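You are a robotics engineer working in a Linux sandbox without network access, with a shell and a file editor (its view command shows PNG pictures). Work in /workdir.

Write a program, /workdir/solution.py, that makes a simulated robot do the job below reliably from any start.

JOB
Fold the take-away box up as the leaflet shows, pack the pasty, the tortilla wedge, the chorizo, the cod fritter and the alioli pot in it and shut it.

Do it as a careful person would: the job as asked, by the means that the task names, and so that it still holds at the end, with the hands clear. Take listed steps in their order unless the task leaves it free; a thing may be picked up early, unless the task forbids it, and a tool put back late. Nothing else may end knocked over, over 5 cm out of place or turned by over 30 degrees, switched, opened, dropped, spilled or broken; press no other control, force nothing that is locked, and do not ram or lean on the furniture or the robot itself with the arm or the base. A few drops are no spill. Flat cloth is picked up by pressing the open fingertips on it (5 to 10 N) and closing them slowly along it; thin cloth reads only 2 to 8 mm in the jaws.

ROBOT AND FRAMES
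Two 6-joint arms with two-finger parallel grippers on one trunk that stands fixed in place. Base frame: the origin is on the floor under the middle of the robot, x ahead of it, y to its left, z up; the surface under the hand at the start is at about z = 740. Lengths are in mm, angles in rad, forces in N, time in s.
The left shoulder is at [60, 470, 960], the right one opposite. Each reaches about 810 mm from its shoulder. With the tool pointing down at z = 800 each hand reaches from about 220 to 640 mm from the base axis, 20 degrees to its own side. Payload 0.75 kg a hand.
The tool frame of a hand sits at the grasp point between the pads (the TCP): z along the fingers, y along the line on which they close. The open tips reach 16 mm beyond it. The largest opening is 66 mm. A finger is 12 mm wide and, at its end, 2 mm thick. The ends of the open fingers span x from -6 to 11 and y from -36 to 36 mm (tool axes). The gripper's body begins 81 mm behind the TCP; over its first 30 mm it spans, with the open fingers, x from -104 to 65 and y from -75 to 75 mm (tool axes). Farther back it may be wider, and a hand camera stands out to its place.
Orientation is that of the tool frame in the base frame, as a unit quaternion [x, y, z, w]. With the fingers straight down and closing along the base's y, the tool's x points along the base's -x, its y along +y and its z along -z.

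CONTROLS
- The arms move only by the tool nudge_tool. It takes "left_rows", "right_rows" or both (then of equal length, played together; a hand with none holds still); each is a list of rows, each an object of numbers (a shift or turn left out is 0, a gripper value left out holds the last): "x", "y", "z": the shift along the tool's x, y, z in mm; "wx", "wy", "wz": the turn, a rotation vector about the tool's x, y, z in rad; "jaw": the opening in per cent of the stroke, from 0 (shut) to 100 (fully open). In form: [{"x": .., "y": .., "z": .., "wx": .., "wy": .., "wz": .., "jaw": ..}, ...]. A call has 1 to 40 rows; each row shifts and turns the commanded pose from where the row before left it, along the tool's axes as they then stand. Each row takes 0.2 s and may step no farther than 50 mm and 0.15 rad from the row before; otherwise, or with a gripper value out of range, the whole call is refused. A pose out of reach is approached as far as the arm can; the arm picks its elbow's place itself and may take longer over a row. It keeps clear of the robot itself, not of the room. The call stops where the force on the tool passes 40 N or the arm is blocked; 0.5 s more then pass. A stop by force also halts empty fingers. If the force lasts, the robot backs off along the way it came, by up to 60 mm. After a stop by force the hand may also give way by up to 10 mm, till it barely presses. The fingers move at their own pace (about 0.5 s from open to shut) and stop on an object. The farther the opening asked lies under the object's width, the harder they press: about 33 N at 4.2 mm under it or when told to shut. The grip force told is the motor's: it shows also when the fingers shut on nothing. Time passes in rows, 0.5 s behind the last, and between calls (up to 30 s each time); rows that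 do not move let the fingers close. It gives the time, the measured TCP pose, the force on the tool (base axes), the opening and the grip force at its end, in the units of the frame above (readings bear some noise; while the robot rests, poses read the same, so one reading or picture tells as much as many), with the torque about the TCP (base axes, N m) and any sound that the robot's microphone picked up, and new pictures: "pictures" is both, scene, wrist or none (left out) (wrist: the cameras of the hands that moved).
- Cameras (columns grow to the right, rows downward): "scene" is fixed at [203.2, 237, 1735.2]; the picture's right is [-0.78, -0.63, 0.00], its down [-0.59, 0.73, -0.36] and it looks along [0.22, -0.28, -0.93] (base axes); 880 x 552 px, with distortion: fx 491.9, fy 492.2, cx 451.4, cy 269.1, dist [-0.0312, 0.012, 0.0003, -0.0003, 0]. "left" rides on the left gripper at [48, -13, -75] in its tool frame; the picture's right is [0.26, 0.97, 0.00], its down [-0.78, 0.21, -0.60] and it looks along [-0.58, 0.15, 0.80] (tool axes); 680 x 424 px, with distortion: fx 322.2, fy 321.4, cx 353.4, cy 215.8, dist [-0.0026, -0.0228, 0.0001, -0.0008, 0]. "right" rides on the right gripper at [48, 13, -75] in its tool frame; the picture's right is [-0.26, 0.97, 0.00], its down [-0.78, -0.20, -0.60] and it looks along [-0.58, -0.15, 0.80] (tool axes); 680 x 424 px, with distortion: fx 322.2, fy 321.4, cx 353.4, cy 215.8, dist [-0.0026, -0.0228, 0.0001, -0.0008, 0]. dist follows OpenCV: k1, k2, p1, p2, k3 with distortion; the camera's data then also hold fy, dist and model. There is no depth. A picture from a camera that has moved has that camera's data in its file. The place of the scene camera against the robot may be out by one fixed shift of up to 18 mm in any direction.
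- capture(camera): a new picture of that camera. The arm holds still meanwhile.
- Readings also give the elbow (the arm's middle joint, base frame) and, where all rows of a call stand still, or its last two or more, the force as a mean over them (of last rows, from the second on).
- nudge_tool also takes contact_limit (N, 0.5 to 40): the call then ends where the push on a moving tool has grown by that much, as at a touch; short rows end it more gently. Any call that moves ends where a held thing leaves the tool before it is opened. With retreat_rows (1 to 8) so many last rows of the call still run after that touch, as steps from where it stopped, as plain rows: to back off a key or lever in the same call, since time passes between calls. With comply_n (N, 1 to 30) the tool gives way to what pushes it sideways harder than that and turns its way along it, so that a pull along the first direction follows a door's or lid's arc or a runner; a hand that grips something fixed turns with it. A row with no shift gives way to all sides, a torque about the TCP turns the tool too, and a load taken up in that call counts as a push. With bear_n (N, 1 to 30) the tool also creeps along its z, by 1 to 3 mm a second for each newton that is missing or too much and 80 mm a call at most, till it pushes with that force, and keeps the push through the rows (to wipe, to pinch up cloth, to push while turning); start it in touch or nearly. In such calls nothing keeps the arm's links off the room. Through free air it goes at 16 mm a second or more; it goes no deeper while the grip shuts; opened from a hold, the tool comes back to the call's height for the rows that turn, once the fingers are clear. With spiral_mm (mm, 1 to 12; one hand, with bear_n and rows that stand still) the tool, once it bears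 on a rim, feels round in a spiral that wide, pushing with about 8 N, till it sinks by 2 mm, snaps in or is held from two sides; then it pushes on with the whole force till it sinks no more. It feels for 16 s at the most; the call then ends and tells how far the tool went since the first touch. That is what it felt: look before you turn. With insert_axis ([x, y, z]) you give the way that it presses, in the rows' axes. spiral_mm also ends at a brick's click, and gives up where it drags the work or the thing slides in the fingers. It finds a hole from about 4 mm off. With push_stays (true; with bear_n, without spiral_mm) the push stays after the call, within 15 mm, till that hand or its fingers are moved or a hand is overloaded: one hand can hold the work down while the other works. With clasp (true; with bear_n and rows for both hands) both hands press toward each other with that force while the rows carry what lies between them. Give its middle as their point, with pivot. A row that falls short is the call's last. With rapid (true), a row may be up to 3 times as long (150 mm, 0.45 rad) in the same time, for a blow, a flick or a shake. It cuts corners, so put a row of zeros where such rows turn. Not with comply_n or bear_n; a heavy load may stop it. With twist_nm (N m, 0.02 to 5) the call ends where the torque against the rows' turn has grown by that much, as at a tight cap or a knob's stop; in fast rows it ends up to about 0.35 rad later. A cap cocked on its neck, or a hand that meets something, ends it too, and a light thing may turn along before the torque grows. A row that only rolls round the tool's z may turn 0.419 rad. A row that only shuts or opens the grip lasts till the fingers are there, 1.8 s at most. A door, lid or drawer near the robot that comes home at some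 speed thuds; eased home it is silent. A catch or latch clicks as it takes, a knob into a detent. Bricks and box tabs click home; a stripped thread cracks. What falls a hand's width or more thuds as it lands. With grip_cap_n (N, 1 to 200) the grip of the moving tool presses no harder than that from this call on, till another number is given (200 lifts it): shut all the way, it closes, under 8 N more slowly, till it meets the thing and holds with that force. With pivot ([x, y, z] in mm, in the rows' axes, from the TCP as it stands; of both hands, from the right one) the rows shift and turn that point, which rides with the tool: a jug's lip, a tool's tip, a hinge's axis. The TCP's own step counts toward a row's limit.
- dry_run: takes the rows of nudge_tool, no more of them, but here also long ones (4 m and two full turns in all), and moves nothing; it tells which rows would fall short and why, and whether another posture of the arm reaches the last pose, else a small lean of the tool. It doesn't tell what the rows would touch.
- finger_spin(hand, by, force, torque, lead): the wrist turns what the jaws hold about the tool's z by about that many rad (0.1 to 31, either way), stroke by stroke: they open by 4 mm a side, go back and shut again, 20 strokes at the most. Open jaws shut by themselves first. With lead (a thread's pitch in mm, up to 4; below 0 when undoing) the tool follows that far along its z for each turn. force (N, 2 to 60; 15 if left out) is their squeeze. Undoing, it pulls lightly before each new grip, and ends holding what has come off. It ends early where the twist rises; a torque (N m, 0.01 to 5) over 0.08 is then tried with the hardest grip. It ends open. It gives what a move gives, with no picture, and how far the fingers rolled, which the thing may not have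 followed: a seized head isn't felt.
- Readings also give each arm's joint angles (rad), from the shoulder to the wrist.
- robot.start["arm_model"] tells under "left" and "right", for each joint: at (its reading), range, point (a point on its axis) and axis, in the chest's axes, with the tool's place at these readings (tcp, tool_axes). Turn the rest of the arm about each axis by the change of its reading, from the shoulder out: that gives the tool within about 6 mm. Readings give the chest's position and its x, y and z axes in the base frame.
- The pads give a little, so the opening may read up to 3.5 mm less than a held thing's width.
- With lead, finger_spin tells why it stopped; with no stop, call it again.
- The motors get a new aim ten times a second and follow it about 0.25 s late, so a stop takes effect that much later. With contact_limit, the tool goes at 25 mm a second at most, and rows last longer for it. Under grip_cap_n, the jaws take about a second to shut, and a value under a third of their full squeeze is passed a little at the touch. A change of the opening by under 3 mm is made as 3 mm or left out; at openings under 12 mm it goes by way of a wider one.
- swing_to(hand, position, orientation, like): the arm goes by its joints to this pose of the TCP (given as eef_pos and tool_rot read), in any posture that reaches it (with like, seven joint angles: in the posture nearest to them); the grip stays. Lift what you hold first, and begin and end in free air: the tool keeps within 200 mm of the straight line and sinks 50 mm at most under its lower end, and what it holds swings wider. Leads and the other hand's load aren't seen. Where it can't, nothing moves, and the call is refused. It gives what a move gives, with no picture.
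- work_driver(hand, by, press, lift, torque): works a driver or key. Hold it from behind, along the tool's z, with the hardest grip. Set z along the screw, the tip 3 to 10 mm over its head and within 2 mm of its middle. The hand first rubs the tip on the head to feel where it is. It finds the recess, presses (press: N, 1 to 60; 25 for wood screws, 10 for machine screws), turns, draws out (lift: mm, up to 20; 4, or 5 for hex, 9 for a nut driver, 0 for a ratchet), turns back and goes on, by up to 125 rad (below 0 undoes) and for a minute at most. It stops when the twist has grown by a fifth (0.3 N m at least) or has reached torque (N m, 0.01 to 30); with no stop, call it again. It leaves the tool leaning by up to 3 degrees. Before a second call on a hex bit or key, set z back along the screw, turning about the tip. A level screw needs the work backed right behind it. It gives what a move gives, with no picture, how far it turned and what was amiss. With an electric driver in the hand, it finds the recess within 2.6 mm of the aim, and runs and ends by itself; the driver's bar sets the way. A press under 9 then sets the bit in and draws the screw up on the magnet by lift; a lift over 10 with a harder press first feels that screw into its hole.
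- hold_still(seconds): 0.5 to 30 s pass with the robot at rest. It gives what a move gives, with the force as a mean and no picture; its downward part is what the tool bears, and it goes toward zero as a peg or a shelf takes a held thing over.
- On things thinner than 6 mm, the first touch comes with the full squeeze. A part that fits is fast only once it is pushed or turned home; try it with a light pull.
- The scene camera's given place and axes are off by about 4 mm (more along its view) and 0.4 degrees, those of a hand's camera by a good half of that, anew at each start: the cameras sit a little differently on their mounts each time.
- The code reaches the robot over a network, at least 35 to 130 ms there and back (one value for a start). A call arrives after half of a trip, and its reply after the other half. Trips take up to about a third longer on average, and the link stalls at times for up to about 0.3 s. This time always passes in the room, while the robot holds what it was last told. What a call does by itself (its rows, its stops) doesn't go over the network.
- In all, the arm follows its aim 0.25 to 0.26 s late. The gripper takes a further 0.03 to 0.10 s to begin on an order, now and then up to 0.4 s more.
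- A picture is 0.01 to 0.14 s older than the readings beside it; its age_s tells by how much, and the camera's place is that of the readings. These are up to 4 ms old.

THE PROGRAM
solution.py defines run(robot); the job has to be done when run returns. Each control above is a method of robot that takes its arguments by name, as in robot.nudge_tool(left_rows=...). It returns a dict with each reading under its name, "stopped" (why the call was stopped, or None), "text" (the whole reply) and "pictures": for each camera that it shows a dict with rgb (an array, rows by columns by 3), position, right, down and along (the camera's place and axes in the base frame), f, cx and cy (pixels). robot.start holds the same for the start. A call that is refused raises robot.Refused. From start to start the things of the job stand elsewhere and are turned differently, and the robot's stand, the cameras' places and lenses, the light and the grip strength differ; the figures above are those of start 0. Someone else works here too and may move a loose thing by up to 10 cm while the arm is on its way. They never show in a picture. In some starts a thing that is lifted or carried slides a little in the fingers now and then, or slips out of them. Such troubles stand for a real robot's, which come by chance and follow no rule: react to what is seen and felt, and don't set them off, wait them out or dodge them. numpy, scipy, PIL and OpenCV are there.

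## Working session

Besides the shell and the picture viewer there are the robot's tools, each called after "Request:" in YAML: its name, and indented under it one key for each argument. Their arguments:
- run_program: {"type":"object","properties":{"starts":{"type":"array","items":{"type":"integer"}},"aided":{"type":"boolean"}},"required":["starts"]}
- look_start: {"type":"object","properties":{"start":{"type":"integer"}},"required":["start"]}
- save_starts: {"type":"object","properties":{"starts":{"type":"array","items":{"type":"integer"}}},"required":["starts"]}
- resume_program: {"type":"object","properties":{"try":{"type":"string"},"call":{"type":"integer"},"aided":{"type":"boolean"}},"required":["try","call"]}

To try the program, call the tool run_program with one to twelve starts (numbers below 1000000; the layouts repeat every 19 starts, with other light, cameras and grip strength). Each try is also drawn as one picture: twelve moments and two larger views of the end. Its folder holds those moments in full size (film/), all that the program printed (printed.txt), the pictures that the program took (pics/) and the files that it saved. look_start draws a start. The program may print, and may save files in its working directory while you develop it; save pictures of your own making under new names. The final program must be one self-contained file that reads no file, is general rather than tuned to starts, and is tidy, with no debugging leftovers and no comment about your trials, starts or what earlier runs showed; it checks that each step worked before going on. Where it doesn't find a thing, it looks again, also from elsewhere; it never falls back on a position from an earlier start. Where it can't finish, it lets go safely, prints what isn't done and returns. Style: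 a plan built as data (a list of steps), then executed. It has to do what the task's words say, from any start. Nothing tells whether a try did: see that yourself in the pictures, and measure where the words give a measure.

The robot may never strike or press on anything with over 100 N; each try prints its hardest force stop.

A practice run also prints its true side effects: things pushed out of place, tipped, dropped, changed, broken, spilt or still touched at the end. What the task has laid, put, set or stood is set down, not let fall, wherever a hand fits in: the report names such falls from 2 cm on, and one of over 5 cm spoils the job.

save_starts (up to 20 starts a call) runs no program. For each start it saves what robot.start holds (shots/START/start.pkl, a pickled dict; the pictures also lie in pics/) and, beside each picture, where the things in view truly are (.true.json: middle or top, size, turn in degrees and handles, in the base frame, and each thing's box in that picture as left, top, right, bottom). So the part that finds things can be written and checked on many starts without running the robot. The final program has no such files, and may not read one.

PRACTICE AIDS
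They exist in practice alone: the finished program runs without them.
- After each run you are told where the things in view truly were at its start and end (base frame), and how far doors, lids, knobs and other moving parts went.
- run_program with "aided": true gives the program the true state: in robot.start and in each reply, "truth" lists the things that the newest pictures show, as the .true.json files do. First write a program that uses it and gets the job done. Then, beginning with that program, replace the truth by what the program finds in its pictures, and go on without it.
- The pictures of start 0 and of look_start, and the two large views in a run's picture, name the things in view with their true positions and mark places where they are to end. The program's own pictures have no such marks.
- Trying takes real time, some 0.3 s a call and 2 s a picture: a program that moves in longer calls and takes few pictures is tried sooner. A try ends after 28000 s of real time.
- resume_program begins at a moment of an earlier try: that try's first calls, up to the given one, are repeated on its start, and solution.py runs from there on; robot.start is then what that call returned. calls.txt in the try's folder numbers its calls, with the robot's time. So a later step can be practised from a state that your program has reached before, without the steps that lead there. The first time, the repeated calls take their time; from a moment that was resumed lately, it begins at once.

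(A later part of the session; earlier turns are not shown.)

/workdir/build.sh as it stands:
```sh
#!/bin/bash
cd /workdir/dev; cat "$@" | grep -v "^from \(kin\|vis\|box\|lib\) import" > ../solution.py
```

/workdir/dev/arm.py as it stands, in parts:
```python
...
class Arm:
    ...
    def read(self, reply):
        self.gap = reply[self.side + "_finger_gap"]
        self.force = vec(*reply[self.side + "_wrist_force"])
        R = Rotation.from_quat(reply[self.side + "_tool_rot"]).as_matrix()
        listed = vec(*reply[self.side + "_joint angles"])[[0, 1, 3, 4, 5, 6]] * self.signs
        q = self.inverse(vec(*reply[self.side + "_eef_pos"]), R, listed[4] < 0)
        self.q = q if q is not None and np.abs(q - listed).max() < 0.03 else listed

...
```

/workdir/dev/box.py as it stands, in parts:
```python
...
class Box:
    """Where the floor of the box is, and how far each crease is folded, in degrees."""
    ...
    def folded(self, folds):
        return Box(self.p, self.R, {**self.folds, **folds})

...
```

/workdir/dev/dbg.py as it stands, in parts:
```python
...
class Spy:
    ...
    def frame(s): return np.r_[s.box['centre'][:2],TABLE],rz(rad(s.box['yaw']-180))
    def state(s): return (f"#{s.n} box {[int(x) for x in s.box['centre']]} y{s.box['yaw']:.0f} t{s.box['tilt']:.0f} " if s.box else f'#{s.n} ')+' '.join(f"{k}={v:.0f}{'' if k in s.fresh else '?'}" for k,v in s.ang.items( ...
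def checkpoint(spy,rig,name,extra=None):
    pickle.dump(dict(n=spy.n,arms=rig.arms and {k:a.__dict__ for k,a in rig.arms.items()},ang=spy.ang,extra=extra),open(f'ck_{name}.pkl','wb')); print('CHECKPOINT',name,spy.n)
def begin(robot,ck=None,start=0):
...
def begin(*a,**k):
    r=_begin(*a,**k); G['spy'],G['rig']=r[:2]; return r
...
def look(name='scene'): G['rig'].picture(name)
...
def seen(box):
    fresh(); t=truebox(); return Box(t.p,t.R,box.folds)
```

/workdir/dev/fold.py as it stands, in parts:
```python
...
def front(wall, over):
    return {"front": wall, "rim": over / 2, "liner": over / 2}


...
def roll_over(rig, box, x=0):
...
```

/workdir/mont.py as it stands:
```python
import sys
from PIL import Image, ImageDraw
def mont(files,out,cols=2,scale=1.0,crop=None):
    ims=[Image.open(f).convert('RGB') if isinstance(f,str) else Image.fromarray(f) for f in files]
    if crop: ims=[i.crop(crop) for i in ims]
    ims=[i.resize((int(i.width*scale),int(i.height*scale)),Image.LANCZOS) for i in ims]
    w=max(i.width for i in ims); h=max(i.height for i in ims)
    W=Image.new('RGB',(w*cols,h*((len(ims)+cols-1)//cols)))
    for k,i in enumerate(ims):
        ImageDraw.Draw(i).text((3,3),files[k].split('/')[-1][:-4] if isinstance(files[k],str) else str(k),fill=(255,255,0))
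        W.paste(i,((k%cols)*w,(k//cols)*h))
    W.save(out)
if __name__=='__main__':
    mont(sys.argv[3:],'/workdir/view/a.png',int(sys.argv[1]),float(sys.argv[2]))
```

Request:
run_program:
  starts: [0]
  aided: true

```text
start 0: the program ran to its end; ended at 246 s after 88 calls; force stops 0; side effects: tapas box flap is still touched; picture: runs/044_start0/film.png
truly, at the start (base frame, mm): take-away box middle [458.0, 229.0, 741.0], turned 180.0 degrees; pasty middle [328.0, -305.0, 754.0], turned -86.0 degrees; take-away box inside top [458.0, 227.0, 743.0], turned 180.0 degrees; tortilla wedge middle [390.0, -305.0, 757.0], turned -90.0 degrees; chorizo middle [452.0, -305.0, 756.0], turned -96.0 degrees; cod fritter middle [510.0, -305.0, 758.0], turned -82.0 degrees; alioli pot middle [572.0, -305.0, 759.0], turned -90.0 degrees; black order tray middle [450.0, -305.0, 746.0], turned -90.0 degrees; take-away box right back ear middle [338.0, 104.0, 741.0], turned to 0.0 degrees (shut 90.0, open 0.0); take-away box right lid wing middle [347.0, -20.0, 741.0], turned to 0.0 degrees (shut 90.0, open 0.0); take-away box lid flap middle [458.0, -133.0, 741.0], turned to 0.0 degrees (shut 90.0, open 0.0); take-away box back wall middle [458.0, 103.0, 741.0], turned to -0.0 degrees (shut 90.0, open 0.0); take-away box lid middle [458.0, -17.0, 741.0], turned to 0.0 degrees (shut 90.0, open 0.0); take-away box right side middle [338.0, 229.0, 741.0], turned to 0.0 degrees (shut 90.0, open 0.0); take-away box left lid wing middle [569.0, -21.0, 741.0], turned to 0.0 degrees (shut 90.0, open 0.0); take-away box left back ear middle [578.0, 104.0, 741.0], turned to 0.0 degrees (shut 90.0, open 0.0)
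truly, at the end (base frame, mm): take-away box middle [397.0, 303.0, 742.0], turned -179.0 degrees; pasty middle [328.0, -305.0, 754.0], turned -86.0 degrees; take-away box inside top [397.0, 302.0, 743.0], turned -179.0 degrees; tortilla wedge middle [390.0, -305.0, 757.0], turned -90.0 degrees; chorizo middle [452.0, -305.0, 756.0], turned -96.0 degrees; cod fritter middle [510.0, -305.0, 758.0], turned -82.0 degrees; alioli pot middle [572.0, -305.0, 759.0], turned -90.0 degrees; take-away box lid flap middle [403.0, -35.0, 839.0], turned to 7.9 degrees (shut 90.0, open 0.0); take-away box inner wall middle [394.0, 445.0, 793.0], turned to 72.5 degrees (shut 90.0, open 0.0); take-away box wall top middle [394.0, 449.0, 769.0], turned to 1.4 degrees (shut 90.0, open 0.0); take-away box front wall middle [395.0, 426.0, 754.0], turned to 31.5 degrees (shut 90.0, open 0.0); take-away box left front ear middle [467.0, 406.0, 771.0], turned to 83.8 degrees (shut 90.0, open 0.0); take-away box right front ear middle [323.0, 402.0, 771.0], turned to 85.9 degrees (shut 90.0, open 0.0); take-away box lid middle [401.0, 67.0, 785.0], turned to 26.5 degrees (shut 90.0, open 0.0); take-away box left lid wing middle [512.0, 66.0, 786.0], turned to 0.0 degrees (shut 90.0, open 0.0); take-away box right lid wing middle [290.0, 62.0, 787.0], turned to 0.0 degrees (shut 90.0, open 0.0)
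truly, parts that move: take-away box right back ear turns from 90 (shut) to 0 (open) degrees: 0 at the start, -8.6 to 151.3 on the way, 86.4 at the end; take-away box right lid wing turns from 90 (shut) to 0 (open) degrees: 0 at the start, 0 to 0 on the way, 0 at the end; take-away box lid flap turns from 90 (shut) to 0 (open) degrees: 0 at the start, 0 to 8.6 on the way, 7.9 at the end; take-away box back wall turns from 90 (shut) to 0 (open) degrees: -0 at the start, -0.3 to 1.8 on the way, 0.2 at the end; take-away box lid turns from 90 (shut) to 0 (open) degrees: 0 at the start, 0 to 56.8 on the way, 26.5 at the end; take-away box right side turns from 90 (shut) to 0 (open) degrees: 0 at the start, 0 to 140 on the way, 79 at the end; take-away box left lid wing turns from 90 (shut) to 0 (open) degrees: 0 at the start, 0 to 0 on the way, 0 at the end; take-away box left back ear turns from 90 (shut) to 0 (open) degrees: 0 at the start, -0.9 to 144.2 on the way, 82.5 at the end
p 2.0 F [4 0 3] gf 33
over #43 box [354, 340, 741] y-180 t0 flap=8 lid=26 sideN=79? sideF=138 earFf=-2 | gap 2.2 F [2 0 8] gf 33
free #46 box [355, 339, 742] y-180 t0 flap=8 lid=26 sideN=79? sideF=79 | gap 29.7 F [ 0  0 -5] gf 0
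over #52 box [394, 336, 745] y179 t2 flap=8 lid=25 sideN=79 earFb=144 sideF=80 | gap 2.5 F [-10   2   4] gf 33
free #54 box [390, 335, 741] y-180 t0 flap=8 lid=26 sideN=79 earFb=82 sideF=79 | gap 25.8 F [ 0  0 -5] gf 0
over #58 box [392, 333, 741] y-180 t0 flap=8 lid=26 sideN=79? earFb=82? sideF=78 earFf=147 | gap 2.2 F [-12   3   4] gf 33
free #60 box [393, 333, 741] y-180 t0 flap=8 lid=26 sideN=79? earFb=82? sideF=79 earFf=84 | gap 25.8 F [-1  0 -6] gf 0
over #64 box [393, 334, 742] y180 t0 flap=8 lid=26 sideN=80 earFb=82? sideF=79? earFf=84 earNf=150 | gap 2.0 F [ 6 -1 -4] gf 33
free #66 box [391, 334, 741] y-180 t0 flap=8 lid=26 sideN=79 earFb=82? sideF=79? earFf=84 earNf=86 | gap 25.8 F [-1  0 -6] gf 0
over #70 box [390, 335, 742] y-180 t0 earNb=151 flap=9 lid=26 sideN=81 earFb=82 sideF=79 earFf=84? earNf=86? | gap 1.7 F [ 6 -5 -4] gf 33
free #72 box [389, 335, 741] y-180 t0 earNb=86 flap=9 lid=26 sideN=79 earFb=82 sideF=79 earFf=84? earNf=86? | gap 25.8 F [ 1  0 -6] gf 0
CHECKPOINT ears 74
rolled #76 box [389, 304, 781] y179 t24 earNb=86 flap=8 lid=26 sideN=79 earFb=82 sideF=79 earFf=84? earNf=86? | gap 1.7 F [ 6  5 -5] gf 33
around #79 box [389, 303, 781] y179 t24 earNb=86? flap=8 lid=26 sideN=79? earFb=82? sideF=79? earFf=84 earNf=86 | gap 65.8 F [2 2 2] gf 0
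shut #80 box [389, 303, 779] y179 t23 earNb=86? flap=8 lid=25 sideN=79? earFb=82? sideF=79? front=2 top=13 earFf=84 earNf=86 inner=16 | gap 2.2 F [ 0 -2  6] gf 33
laid #81 box [401, 304, 742] y-180 t0 earNb=86? flap=8 lid=26 sideN=79? earFb=82? sideF=79? front=4 top=14 earFf=84 earNf=86 inner=48 | gap 2.0 F [-8  0  4] gf 33
hem #82 box [400, 303, 741] y-180 t0 earNb=86? flap=8 lid=26 sideN=79 earFb=82? sideF=79 front=2 top=11 earFf=84 earNf=86 inner=127 | gap 1.7 F [-6  7  6] gf 34
wall #84 box [403, 297, 742] y-179 t0 earNb=86? flap=8 lid=26 sideN=79 earFb=82? sideF=79 front=61 top=5 earFf=84 earNf=86 inner=85 | gap 1.7 F [-5  9  4] gf 32
free #86 box [397, 303, 742] y-179 t0 earNb=86? flap=8 lid=26 sideN=79? earFb=82? sideF=79? front=32 earFf=84 earNf=86 inner=72 | gap 29.7 F [ 0  1 -6] gf 0
front #88 box [397, 303, 742] y-179 t0 earNb=86? flap=8 lid=26 sideN=79? earFb=82? sideF=79? front=32 earFf=84 earNf=86 inner=72 | gap 29.7 F [ 0  1 -6] gf 0
CHECKPOINT front 88
```

```bash
cd /workdir/dev; python3 - <<'E'
s=open('fold.py').read()
s=s.replace('''    return {"front": wall, "rim": over / 2, "liner": over / 2}''','''    rim = np.interp(over, (0, 70, 125, 180), (0, 10, 14, 90))
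    return {"front": wall, "rim": rim, "liner": over - rim}''')
open('fold.py','w').write(s)
E
cat > e9.py <<'E'
def run(robot):
    spy,rig,f=begin(robot,ck='044_start0/ck_front.pkl'); L,R=rig.left,rig.right
    try:
        b=seen(Box(None,None,f)).folded(front(32,74))
        b=roll_over(rig,b); look()
        checkpoint(spy,rig,'rolled',b.folds)
    except Trouble as e: print(e)
    finally: pickle.dump(spy.log,open('log.pkl','wb'))
E
python3 - <<'E'
s=open('/workdir/dev/dbg.py').read()
s=s.replace("for k,v in s.ang.items() if abs(v)>1.9)","for k,v in s.ang.items() if abs(v)>1.9 and k in s.fresh)")
open('/workdir/dev/dbg.py','w').write(s)
E
../build.sh arm.py ctl.py box.py fold.py dbg.py e9.py
```

```text
(no output)
```

Request:
resume_program:
  try: "044_start0"
  call: 88
  aided: true

```text
start 0: the program ran to its end; ended at 260 s after 5 calls; force stops 1, the hardest at 44 N; side effects: tapas box roll is still touched; tapas box inner is still touched; tapas box flap is still touched; picture: runs/045_start0/film.png
truly, at the start (base frame, mm): take-away box middle [458.0, 229.0, 741.0], turned 180.0 degrees; pasty middle [328.0, -305.0, 754.0], turned -86.0 degrees; take-away box inside top [458.0, 227.0, 743.0], turned 180.0 degrees; tortilla wedge middle [390.0, -305.0, 757.0], turned -90.0 degrees; chorizo middle [452.0, -305.0, 756.0], turned -96.0 degrees; cod fritter middle [510.0, -305.0, 758.0], turned -82.0 degrees; alioli pot middle [572.0, -305.0, 759.0], turned -90.0 degrees; black order tray middle [450.0, -305.0, 746.0], turned -90.0 degrees; take-away box right back ear middle [338.0, 104.0, 741.0], turned to 0.0 degrees (shut 90.0, open 0.0); take-away box right lid wing middle [347.0, -20.0, 741.0], turned to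 0.0 degrees (shut 90.0, open 0.0); take-away box lid flap middle [458.0, -133.0, 741.0], turned to 0.0 degrees (shut 90.0, open 0.0); take-away box back wall middle [458.0, 103.0, 741.0], turned to -0.0 degrees (shut 90.0, open 0.0); take-away box lid middle [458.0, -17.0, 741.0], turned to 0.0 degrees (shut 90.0, open 0.0); take-away box right side middle [338.0, 229.0, 741.0], turned to 0.0 degrees (shut 90.0, open 0.0); take-away box left lid wing middle [569.0, -21.0, 741.0], turned to 0.0 degrees (shut 90.0, open 0.0); take-away box left back ear middle [578.0, 104.0, 741.0], turned to 0.0 degrees (shut 90.0, open 0.0)
truly, at the end (base frame, mm): take-away box middle [399.0, 303.0, 741.0], turned -179.0 degrees; pasty middle [328.0, -305.0, 754.0], turned -86.0 degrees; take-away box inside top [399.0, 301.0, 743.0], turned -179.0 degrees; tortilla wedge middle [390.0, -305.0, 757.0], turned -90.0 degrees; chorizo middle [452.0, -305.0, 756.0], turned -96.0 degrees; cod fritter middle [510.0, -305.0, 758.0], turned -82.0 degrees; alioli pot middle [572.0, -305.0, 759.0], turned -90.0 degrees; take-away box lid flap middle [404.0, -36.0, 839.0], turned to 7.6 degrees (shut 90.0, open 0.0); take-away box inner wall middle [398.0, 391.0, 790.0], turned to 107.4 degrees (shut 90.0, open 0.0); take-away box wall top middle [397.0, 414.0, 792.0], turned to 5.3 degrees (shut 90.0, open 0.0); take-away box front wall middle [397.0, 409.0, 765.0], turned to 79.5 degrees (shut 90.0, open 0.0); take-away box left front ear middle [467.0, 392.0, 766.0], turned to 109.8 degrees (shut 90.0, open 0.0); take-away box lid middle [403.0, 67.0, 785.0], turned to 26.6 degrees (shut 90.0, open 0.0); take-away box left side middle [496.0, 304.0, 766.0], turned to 89.2 degrees (shut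 90.0, open 0.0); take-away box right side middle [303.0, 301.0, 766.0], turned to 91.3 degrees (shut 90.0, open 0.0); take-away box left lid wing middle [514.0, 66.0, 786.0], turned to 0.0 degrees (shut 90.0, open 0.0)
truly, parts that move: take-away box right back ear turns from 90 (shut) to 0 (open) degrees: 0 at the start, -8.6 to 151.3 on the way, 86.4 at the end; take-away box right lid wing turns from 90 (shut) to 0 (open) degrees: 0 at the start, 0 to 0 on the way, 0 at the end; take-away box lid flap turns from 90 (shut) to 0 (open) degrees: 0 at the start, 0 to 8.6 on the way, 7.6 at the end; take-away box back wall turns from 90 (shut) to 0 (open) degrees: -0 at the start, -0.3 to 1.8 on the way, 0.2 at the end; take-away box lid turns from 90 (shut) to 0 (open) degrees: 0 at the start, 0 to 56.8 on the way, 26.6 at the end; take-away box right side turns from 90 (shut) to 0 (open) degrees: 0 at the start, 0 to 140 on the way, 91.3 at the end; take-away box left lid wing turns from 90 (shut) to 0 (open) degrees: 0 at the start, 0 to 0 on the way, 0 at the end; take-away box left back ear turns from 90 (shut) to 0 (open) degrees: 0 at the start, -0.9 to 144.2 on the way, 82.5 at the end
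A #91 box [397, 304, 741] y-179 t0 flap=8 lid=26 sideN=80 sideF=80 front=64 top=5 earNf=102 inner=104 | gap 54.3 F [ 0  2 10] gf 2
B #92 box [398, 303, 741] y-179 t0 flap=8 lid=26 sideN=92 sideF=92 front=80 top=3 inner=110 | gap 38.6 F [-5  4  4] gf 8
stopped in row 5 (left hand): the force on the tool passed its limit at 44 N (the readings are from after the stop); the commanded pose is now the measured one
```

```bash
cd /workdir; ls runs/045_start0/pics; python3 mont.py 2 0.8 $(ls runs/045_start0/pics/*left.png | tail -3) runs/045_start0/film/b.png
```

```text
114_scene.json
114_scene.png
115_scene.json
115_scene.png
117_left.json
117_left.png
117_scene.json
117_scene.png
118_left.json
118_left.png
118_scene.json
118_scene.png
119_left.json
119_left.png
119_scene.json
119_scene.pngTraceback (most recent call last):
  File "/workdir/mont.py", line 14, in <module>
    mont(sys.argv[3:],'/workdir/view/a.png',int(sys.argv[1]),float(sys.argv[2]))
    ~~~~^^^^^^^^^^^^^^^^^^^^^^^^^^^^^^^^^^^^^^^^^^^^^^^^^^^^^^^^^^^^^^^^^^^^^^^^
  File "/workdir/mont.py", line 4, in mont
    ims=[Image.open(f).convert('RGB') if isinstance(f,str) else Image.fromarray(f) for f in files]
         ~~~~~~~~~~^^^
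    fp = builtins.open(filename, "rb")
FileNotFoundError: [Errno 2] No such file or directory: 'runs/045_start0/film/b.png'
```

View /workdir/view/a.png

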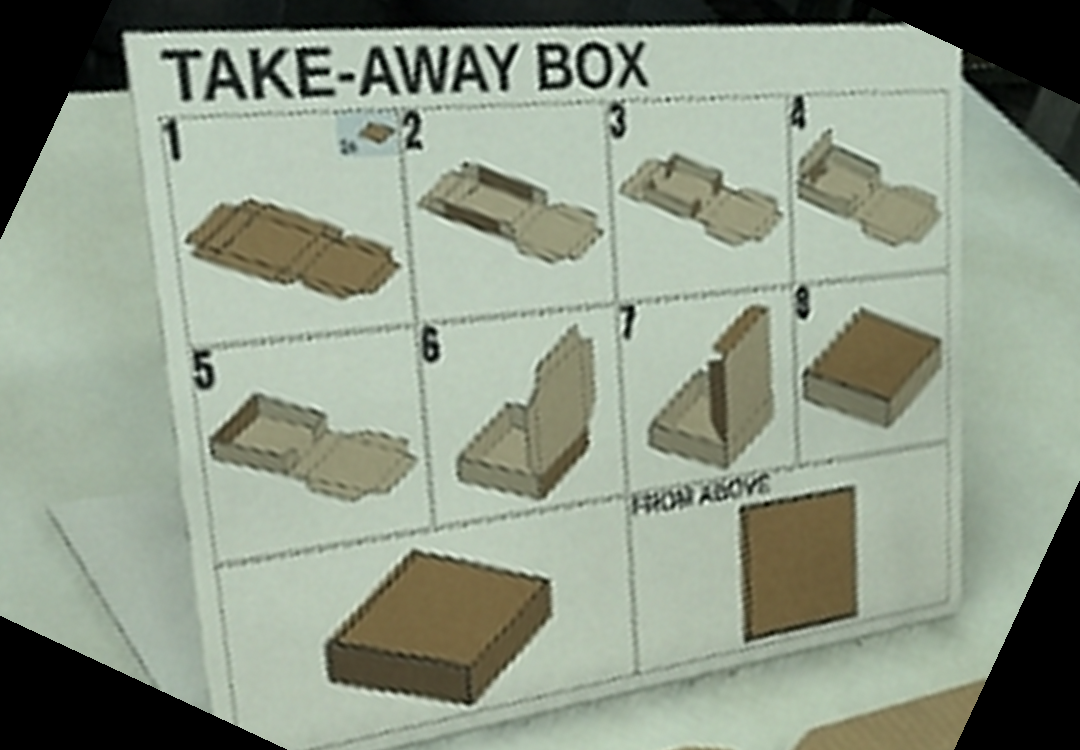

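```bash
cd /workdir; ls dev runs | head -120
```

```text
dev:
arm.py
box.py
cal1.pkl
cal1.py
cal2.py
cal3.py
ctl.py
dbg.py
e1.py
e2.py
e3.py
e4.py
e5.py
e6.py
e7.py
e8.py
e9.py
e_cal.py
e_servo.py
e_shape.py
errs.pkl
f1.py
f2.py
fake.py
fold.py
fold_old.py
kin.py
lg.py
s1.py
servo.py
servo2.py
shp.py
srch.py
tips.py

runs:
002_start1
003_start1
004_start0
004_start13
004_start16
005_start0
006_start0
007_start0
008_start0
009_start0
010_start0
011_start0
012_start0
013_start0
014_start0
015_start0
016_start0
017_start0
018_start0
019_start0
020_start0
021_start0
022_start0
023_start0
024_start0
025_start0
026_start0
027_start0
028_start0
029_start0
030_start0
031_start0
032_start0
033_start0
034_start0
035_start0
036_start0
037_start0
037_start13
037_start16
038_start16
039_start0
040_start0
041_start0
042_start0
043_start0
044_start0
045_start0
```

```bash
cd /workdir/dev; cat arm.py ctl.py box.py
```

```text
"""Folds the take-away box, packs the five foods in it and shuts it."""
from typing import NamedTuple

import cv2
import numpy as np
from scipy.ndimage import map_coordinates
from scipy.optimize import least_squares
from scipy.spatial.transform import Rotation

# ---------------------------------------------------------------- geometry

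EX, EY, EZ = np.eye(3)
TABLE = 740.0
rad = np.radians


class Trouble(Exception):
    """A step can't be done."""


def vec(*v):
    return np.array(v, float)


def unit(v):
    return np.asarray(v, float) / np.linalg.norm(v)


def turn(v):
    return cv2.Rodrigues(np.asarray(v, float))[0]


def turn_vector(R):
    return Rotation.from_matrix(R).as_rotvec()


def rx(a):
    c, s = np.cos(a), np.sin(a)
    return np.array([[1, 0, 0], [0, c, -s], [0, s, c]])


def ry(a):
    c, s = np.cos(a), np.sin(a)
    return np.array([[c, 0, s], [0, 1, 0], [-s, 0, c]])


def rz(a):
    c, s = np.cos(a), np.sin(a)
    return np.array([[c, -s, 0], [s, c, 0], [0, 0, 1]])


def wrap(a):
    return (a + np.pi) % (2 * np.pi) - np.pi


def block_distance(points, low, high):
    return np.linalg.norm(np.maximum(np.maximum(low - points, points - high), 0), axis=-1)


def axes(z, y):
    """Tool axes with the fingers along z, closing as nearly along y as may be."""
    z = unit(z)
    y = unit(np.asarray(y, float) - z * np.dot(y, z))
    return np.stack([np.cross(y, z), y, z], 1)


def hand(closing, lean=0.0, toward=0.0):
    """Tool axes, in degrees: pointing down and closing along one bearing, then pointed toward another."""
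    upright = axes(-EZ, rz(rad(closing)) @ EX)
    return turn(-(rz(rad(toward)) @ EY) * rad(lean)) @ upright


# ---------------------------------------------------------------- the arms

JOINT_RANGE = np.array([[-3.054, 3.054], [-1.815, 1.2217], [0.035, 3.107],
                        [-3.054, 3.054], [-1.8326, 2.199], [-3.054, 3.054]])
UPPER_ARM, FOREARM, WRIST_TO_TCP = vec(59.55, 0, 300), 300.0, 199.7
COMPLIANCE = vec(7.6, 3.2, 3.0, 14, 4.5, 30) / 1000  # rad per N m
OPEN = 66.0


def fingertip(finger, gap):
    """Middle of a fingertip's inner edge in the tool frame; finger is -1, 1, or 0 for the point between."""
    return vec(4.2, finger * max(gap / 2 - 0.4, 0), 16)


def hand_balls(gap):
    """Balls that enclose the hand, in the tool frame: middle and radius."""
    fingers = [(x, side * (gap / 2 + y), z, r) for side in (-1, 1)
               for x, y, z, r in ((4, 2, 11, 6), (4, 5, -4, 11), (2, 9, -26, 17), (0, 12, -55, 23))]
    body = [(0, y, -103, 30) for y in (-48, 0, 48)] + [(48, y, -80, 22) for y in (-15, 15)]
    return np.array(fingers + body + [(-45, 0, -108, 30), (-78, 0, -108, 28), (0, 0, -150, 40)], float)


class Pose(NamedTuple):
    """A point of the tool (local) is to be at this point, with these axes and this opening, and to push so hard."""
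    point: np.ndarray
    axes: np.ndarray
    local: np.ndarray = fingertip(0, 0)
    gap: float = None
    push: np.ndarray = np.zeros(3)


class Arm:
    """One arm: its kinematics, how it differs from its readings, and how it trails its command."""

    def __init__(self, side, reply):
        self.side = side
        model = reply["arm_model"][side]
        self.shoulder = vec(*model["point"][1]) + np.round(reply["chest position"], -1)
        self.signs = vec(-1, 1, 1, -1, 1, -1) if side == "left" else np.ones(6)
        self.errors = np.zeros(15)  # joint offsets, shift of the base, shift and turn of the camera
        self.read(reply)
        self.take_command(self.q)

    def read(self, reply):
        self.gap = reply[self.side + "_finger_gap"]
        self.force = vec(*reply[self.side + "_wrist_force"])
        R = Rotation.from_quat(reply[self.side + "_tool_rot"]).as_matrix()
        listed = vec(*reply[self.side + "_joint angles"])[[0, 1, 3, 4, 5, 6]] * self.signs
        q = self.inverse(vec(*reply[self.side + "_eef_pos"]), R, listed[4] < 0)
        self.q = q if q is not None and np.abs(q - listed).max() < 0.03 else listed

    def chain(self, q):
        """Points on the six axes, their directions, and the tool's pose."""
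        waist = rz(q[0])
        upper = waist @ ry(q[1])
        fore = upper @ ry(q[2])
        rolled = fore @ rz(q[3])
        R = rolled @ ry(q[4]) @ rz(q[5])
        elbow = self.shoulder + upper @ UPPER_ARM
        wrist = elbow + fore[:, 2] * FOREARM
        points = [self.shoulder, self.shoulder, elbow, wrist, wrist, wrist]
        directions = [EZ, waist[:, 1], waist[:, 1], fore[:, 2], rolled[:, 1], R[:, 2]]
        return points, directions, wrist + R[:, 2] * WRIST_TO_TCP, R

    def forward(self, q):
        return self.chain(q)[2:]

    def inverse(self, p, R, flipped=False):
        w = p - R[:, 2] * WRIST_TO_TCP - self.shoulder
        length, crook = np.linalg.norm(UPPER_ARM), np.arctan2(UPPER_ARM[0], UPPER_ARM[2])
        cosine = (w @ w - length ** 2 - FOREARM ** 2) / (2 * length * FOREARM)
        if abs(cosine) > 1:
            return None
        bend = np.arccos(cosine)
        q0 = np.arctan2(w[1], w[0])
        q1 = (np.arctan2(np.hypot(w[0], w[1]), w[2]) - crook
              - np.arctan2(FOREARM * np.sin(bend), length + FOREARM * cosine))
        M = (rz(q0) @ ry(q1 + bend + crook)).T @ R
        q3, q4, q5 = np.arctan2(M[1, 2], M[0, 2]), np.arccos(np.clip(M[2, 2], -1, 1)), np.arctan2(M[2, 1], -M[2, 0])
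        if flipped:
            q3, q4, q5 = wrap(q3 + np.pi), -q4, wrap(q5 + np.pi)
        return vec(q0, q1, bend + crook, q3, q4, q5)

    def pose(self, q=None, errors=None):
        """Where the tool truly is at these readings."""
        e = self.errors if errors is None else errors
        p, R = self.forward((self.q if q is None else q) + e[:6])
        return p + e[6:9], R

    def point(self, local):
        p, R = self.pose()
        return p + R @ local

    def balls(self, q, gap):
        points, _, p, R = self.chain(q + self.errors[:6])
        local = hand_balls(gap)
        middles = np.vstack([p + local[:, :3] @ R.T, np.linspace(points[3], points[2], 5)])
        return middles + self.errors[6:9], np.r_[local[:, 3], [40] * 5]

    def solve(self, p, R):
        """The readings that put the tool truly there, or None where the joints can't do it."""
        q = self.inverse(p - self.errors[6:9], R)
        if q is None:
            return None
        q = q - self.errors[:6]
        inside = np.minimum(q - JOINT_RANGE[:, 0], JOINT_RANGE[:, 1] - q).min() > 0.04
        return q if inside and q[2] > 0.35 and q[4] > 0.12 else None

    def reach(self, p, R):
        q = self.solve(p, R)
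        if q is None:
            raise Trouble(f"the {self.side} hand can't reach {np.round(p)}")
        return q

    def lag(self, q):
        """Reading minus command, per joint, while it turns forward and while it turns backward."""
        points, directions, _, R = self.chain(q)
        elbow, wrist = points[2], points[3]
        masses = [(0.79, 0.3 * self.shoulder + 0.7 * elbow), (0.73, 0.37 * elbow + 0.63 * wrist),
                  (0.72, wrist + 91 * R[:, 2] - 12 * R[:, 0])]
        out = np.cross(directions[1], EZ)
        shoulder = sum(m * (c - self.shoulder) @ out for m, c in masses) * 9.81e-3
        bend = sum(m * (c - elbow) @ out for m, c in masses[1:]) * 9.81e-3
        roll = 0.08 * np.cross(masses[2][1] - wrist, -EZ) @ directions[3]
        return (vec(-3, 1.5 + 0.5 * shoulder, -4 + bend, roll - 3, -3.8, -2.5) / 1000,
                vec(3, 4 + 4.25 * shoulder, -1.2 + 5.9 * max(bend, 0), roll + 3, 3.8, 2.5) / 1000)

    def strain(self, q, point, push):
        """How far the joints give when the tool pushes at this point."""
        points, directions = self.chain(q)[:2]
        return COMPLIANCE * [d @ np.cross(point - a, push) / 1000 for a, d in zip(points, directions)]

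    def commands(self, path, last):
        """Joint commands under which the soft joints run on from last along this path."""
        out = []
        for q in path:
            self.heading = np.clip(self.heading + (q - last) / 0.003, 0, 1)
            ahead, behind = self.lag(q)
            out.append(q - behind + self.heading * (behind - ahead))
            last = q
        return out

    def take_command(self, q):
        """Notes a joint command that was reached by other means than a known path."""
        ahead, behind = self.lag(q)
        self.command, self.aim, self.strained, self.push = self.forward(q), self.q, self.q, np.zeros(3)
        self.heading = np.clip((behind - (self.q - q)) / (behind - ahead), 0, 1)

    def rows(self, commands, gaps):
        p, R = self.command
        out = []
        for q, gap in zip(commands, gaps):
            P, Q = self.forward(q)
            row = dict(zip(("x", "y", "z", "wx", "wy", "wz"), map(float, np.r_[R.T @ (P - p), turn_vector(R.T @ Q)])))
            if gap is not None:
                row["jaw"] = float(np.clip(gap / OPEN * 100, 0, 100))
            out.append(row)
            p, R = P, Q
        return out


STAND = vec(-400, -900, 0), vec(170, 900, 833)
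TRAY_SIDE = vec(230, -400, 0), vec(670, -90, 777)
LEAFLET = 600.0  # its foot is no nearer than this, and it leans back


class Rig:
    """The robot: moves its arms and takes its pictures."""

    def __init__(self, robot):
        self.robot = robot
        self.arms = {side: Arm(side, robot.start) for side in ("left", "right")}
        self.left, self.right = self.arms.values()
        self.reply = robot.start

    def call(self, name, **arguments):
        self.reply = getattr(self.robot, name)(**arguments)
        for arm in self.arms.values():
            arm.read(self.reply)
        return self.reply

    def anchor(self, arm):
        """Gives the arm an absolute command where it stands, so that the rows have a known origin."""
        q = arm.q - sum(arm.lag(arm.q)) / 2
        p, R = arm.forward(q)
        like = np.insert(q * arm.signs, 2, 0.0)
        self.call("swing_to", hand=arm.side, position=p.tolist(), like=like.tolist(),
                  orientation=Rotation.from_matrix(R).as_quat().tolist())
        arm.take_command(q)

    def play(self, paths, free=False, **options):
        """Runs each arm along its path of (joint readings, their strain, opening, push), a row for each."""
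        for first in range(0, len(next(iter(paths.values()))), 40):
            rows, ends = {}, {}
            for arm, path in paths.items():
                joints, strains, gaps, pushes = zip(*path[first:first + 40])
                strained = np.add(joints, strains)
                commands = arm.commands(strained, arm.q if free and not first else arm.strained)
                rows[arm.side + "_rows"] = arm.rows(commands, gaps)
                ends[arm] = arm.forward(commands[-1]), joints[-1], strained[-1], pushes[-1]
            reply = self.call("nudge_tool", **rows, **options)
            stop = reply["stopped"] or next((reply[key] for key in reply if "out of reach" in key), None)
            if stop:
                for arm in paths:
                    arm.take_command(arm.q)
                raise Trouble(stop)
            for arm, end in ends.items():
                arm.command, arm.aim, arm.strained, arm.push = end

    def together(self, moves, step=20.0, **options):
        """Moves each tool straight through its poses, in step with the other."""
        paths = {arm: [] for arm in moves}
        now = {arm: (*arm.pose(arm.aim), arm.push) for arm in moves}
        for poses in zip(*moves.values()):
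            count = 1
            for (p, R, before), (target, Q, local, _, push) in zip(now.values(), poses):
                count = max(count, np.linalg.norm(target - p - R @ local) / step, np.linalg.norm(push - before) / 7,
                            np.linalg.norm(turn_vector(R.T @ Q)) * max(150 / step, 9))
            count = int(np.ceil(count))
            for arm, (target, Q, local, gap, push) in zip(moves, poses):
                p, R, before = now[arm]
                start, swing = p + R @ local, turn_vector(R.T @ Q)
                for t in np.arange(1, count + 1) / count:
                    S, point, force = R @ turn(swing * t), start + (target - start) * t, before + (push - before) * t
                    q = arm.reach(point - S @ local, S)
                    paths[arm].append((q, arm.strain(q, point, force), gap, force))
                now[arm] = target - Q @ local, Q, push
        self.play(paths, **options)

    def line(self, arm, poses, **options):
        self.together({arm: poses}, **options)

    def clearance(self, arm, gap, box):
        """A function that tells, for a list of postures, how far the arm keeps from all that is known to be there."""
        other = self.right if arm is self.left else self.left
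        middles, radii = other.balls(other.q, other.gap)
        card = box.distances() if box else None

        def measure(postures):
            points, sizes = map(np.concatenate, zip(*(arm.balls(q, gap) for q in postures)))
            rooms = [points[:, 2] - TABLE, (LEAFLET - points[:, 0] + 0.36 * (points[:, 2] - TABLE)) * 0.94,
                     block_distance(points, *STAND), block_distance(points, *TRAY_SIDE),
                     (np.linalg.norm(points[:, None] - middles, axis=2) - radii).min(1)]
            room = np.min(rooms + ([card(points)] if card else []), 0) - sizes
            return room.reshape(len(postures), -1).min(1)

        return measure

    def travel(self, arm, pose, box):
        """Goes through free air, joint by joint evenly, and by way of other postures where something is in the way."""
        start, goal = arm.aim, arm.reach(pose.point - pose.axes @ pose.local, pose.axes)
        measure = self.clearance(arm, max(arm.gap, pose.gap or 0), box)
        ends = measure([start, goal])

        def postures(vias):
            corners, path = [start, *vias, goal], []
            for a, b in zip(corners, corners[1:]):
                count = int(np.ceil(max(np.abs(b - a)[:3].sum() / 0.07, np.abs(b - a)[3:].sum() / 0.1, 1)))
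                path += list(np.linspace(a, b, count + 1)[1:])
            return path

        def shortfall(path):
            rows = np.arange(1, len(path) + 1)
            wanted = np.minimum(np.minimum(ends[0] - 2 + 2 * rows, ends[1] - 2 + 2 * (len(path) - rows)), 35)
            return (wanted - measure(path)).max()

        def drawn(q):
            p, R = arm.pose(q)
            ways = [arm.solve(p + up * EZ - back * R[:, 2], R) for up, back in ((50, 0), (110, 0), (0, 60), (170, 0))]
            return [way for way in ways if way is not None] + [q - lift * vec(0, 1, 0, 0, 0, 0) for lift in (0.2, 0.4)]

        firsts, lasts = drawn(start), drawn(goal)
        routes = [[]] + [[q] for q in firsts + lasts] + [[a, b] for a in firsts for b in lasts]
        routes += [[a, (a + b) / 2 - vec(0, lift, 0, 0, 0, 0), b] for a in firsts for b in lasts for lift in (0.25, 0.5)]
        best, least = None, np.inf
        for path in sorted(map(postures, routes), key=len):
            short = shortfall(path) if np.min(path, 0)[1] > -1.2 else np.inf
            if short < least:
                best, least = path, short
            if least <= 0:
                break
        if least > 25:
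            raise Trouble(f"the {arm.side} hand finds no free way")
        self.play({arm: [(q, np.zeros(6), pose.gap, np.zeros(3)) for q in best]}, free=True)

    def picture(self, camera):
        return self.robot.capture(camera=camera)["pictures"][camera]


# ---------------------------------------------------------------- the box

CARD = 3.0


def mirrored(half):
    return half + [(-x, y) for x, y in reversed(half)]


def blank_panels():
    """Each panel of the flat blank: its parent, a point on its crease, the way out from there, and its outline.

    The origin is the middle of the floor; y points to the front wall and x to the far side.
    """
    panels = {
        "floor": (None, (0, 0), (0, 1), mirrored([(96.5, 101.5), (96.5, -101.5)])),
        "front": ("floor", (0, 101.5), (0, 1), mirrored([(97, 149.5), (97, 101.5)])),
        "rim": ("front", (0, 149.5), (0, 1), mirrored([(93, 155.5), (93, 149.5)])),
        "liner": ("rim", (0, 155.5), (0, 1),
                  mirrored([(37, 203), (38, 206), (70, 206), (71, 203), (91, 203), (93, 155.5)])),
        "back": ("floor", (0, -101.5), (0, -1), mirrored([(96.5, -101.5), (96.5, -149.5)])),
        "lid": ("back", (0, -149.5), (0, -1), mirrored([(92, -149.5), (92, -342.5)])),
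        "flap": ("lid", (0, -342.5), (0, -1), mirrored([(89, -342.5), (76, -382.5)])),
    }
    paired = {
        "side": ("floor", (96.5, 0), (1, 0), [(96.5, 100), (144.5, 100), (144.5, -100), (96.5, -100)]),
        "front ear": ("side", (121, 98), (0, 1), [(99, 158), (133, 158), (143, 138), (143, 98), (99, 98)]),
        "back ear": ("side", (121, -98), (0, -1), [(99, -98), (143, -98), (143, -134), (133, -154), (99, -154)]),
        "wing": ("lid", (92, -255), (1, 0),
                 [(92, -154), (105, -160.5), (116, -171), (132, -198), (132, -321), (92, -337)]),
    }
    for where, sign in (("near ", -1), ("far ", 1)):
        for name, (parent, point, out, outline) in paired.items():
            flip = vec(sign, 1)
            panels[where + name] = (where + parent if parent in paired else parent, flip * point, flip * out,
                                    (flip * outline)[::sign])
    return {name: (parent, vec(*point, CARD / 2), vec(*out, 0), np.array(outline, float))
            for name, (parent, point, out, outline) in panels.items()}


PANELS = blank_panels()


class Box:
    """Where the floor of the box is, and how far each crease is folded, in degrees."""

    def __init__(self, p, R, folds=None):
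        self.p, self.R, self.folds = p, R, dict(folds or {})

    @property
    def yaw(self):
        return np.degrees(np.arctan2(self.R[1, 0], self.R[0, 0]))

    def lying(self, x, y, yaw):
        return Box(vec(x, y, TABLE), rz(rad(yaw)), self.folds)

    def folded(self, folds):
        return Box(self.p, self.R, {**self.folds, **folds})

    def tipped(self, point, axis, angle):
        """The box turned as a whole about a line of its own."""
        R = self.R @ turn(axis * rad(angle))
        return Box(self.p + (self.R - R) @ point, R, self.folds)

    def frame(self, panel="floor"):
        """The shift and turn that take this panel from the flat drawing to its place."""
        parent, point, out, _ = PANELS[panel]
        if parent is None:
            return self.p, self.R
        p, R = self.frame(parent)
        fold = turn(np.cross(out, EZ) * rad(self.folds.get(panel, 0)))
        return p + R @ (point - fold @ point), R @ fold

    def place(self, point, panel="floor"):
        p, R = self.frame(panel)
        return p + np.asarray(point, float) @ R.T

    def distances(self):
        """A function that tells how far points are from the card."""
        slabs = [(*self.frame(name), outline.min(0), outline.max(0)) for name, (*_, outline) in PANELS.items()]

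        def measure(points):
            nearest = np.full(len(points), np.inf)
            for p, R, low, high in slabs:
                local = (points - p) @ R
                nearest = np.minimum(nearest, block_distance(local, np.r_[low, 0], np.r_[high, CARD]))
            return nearest

        return measure
```

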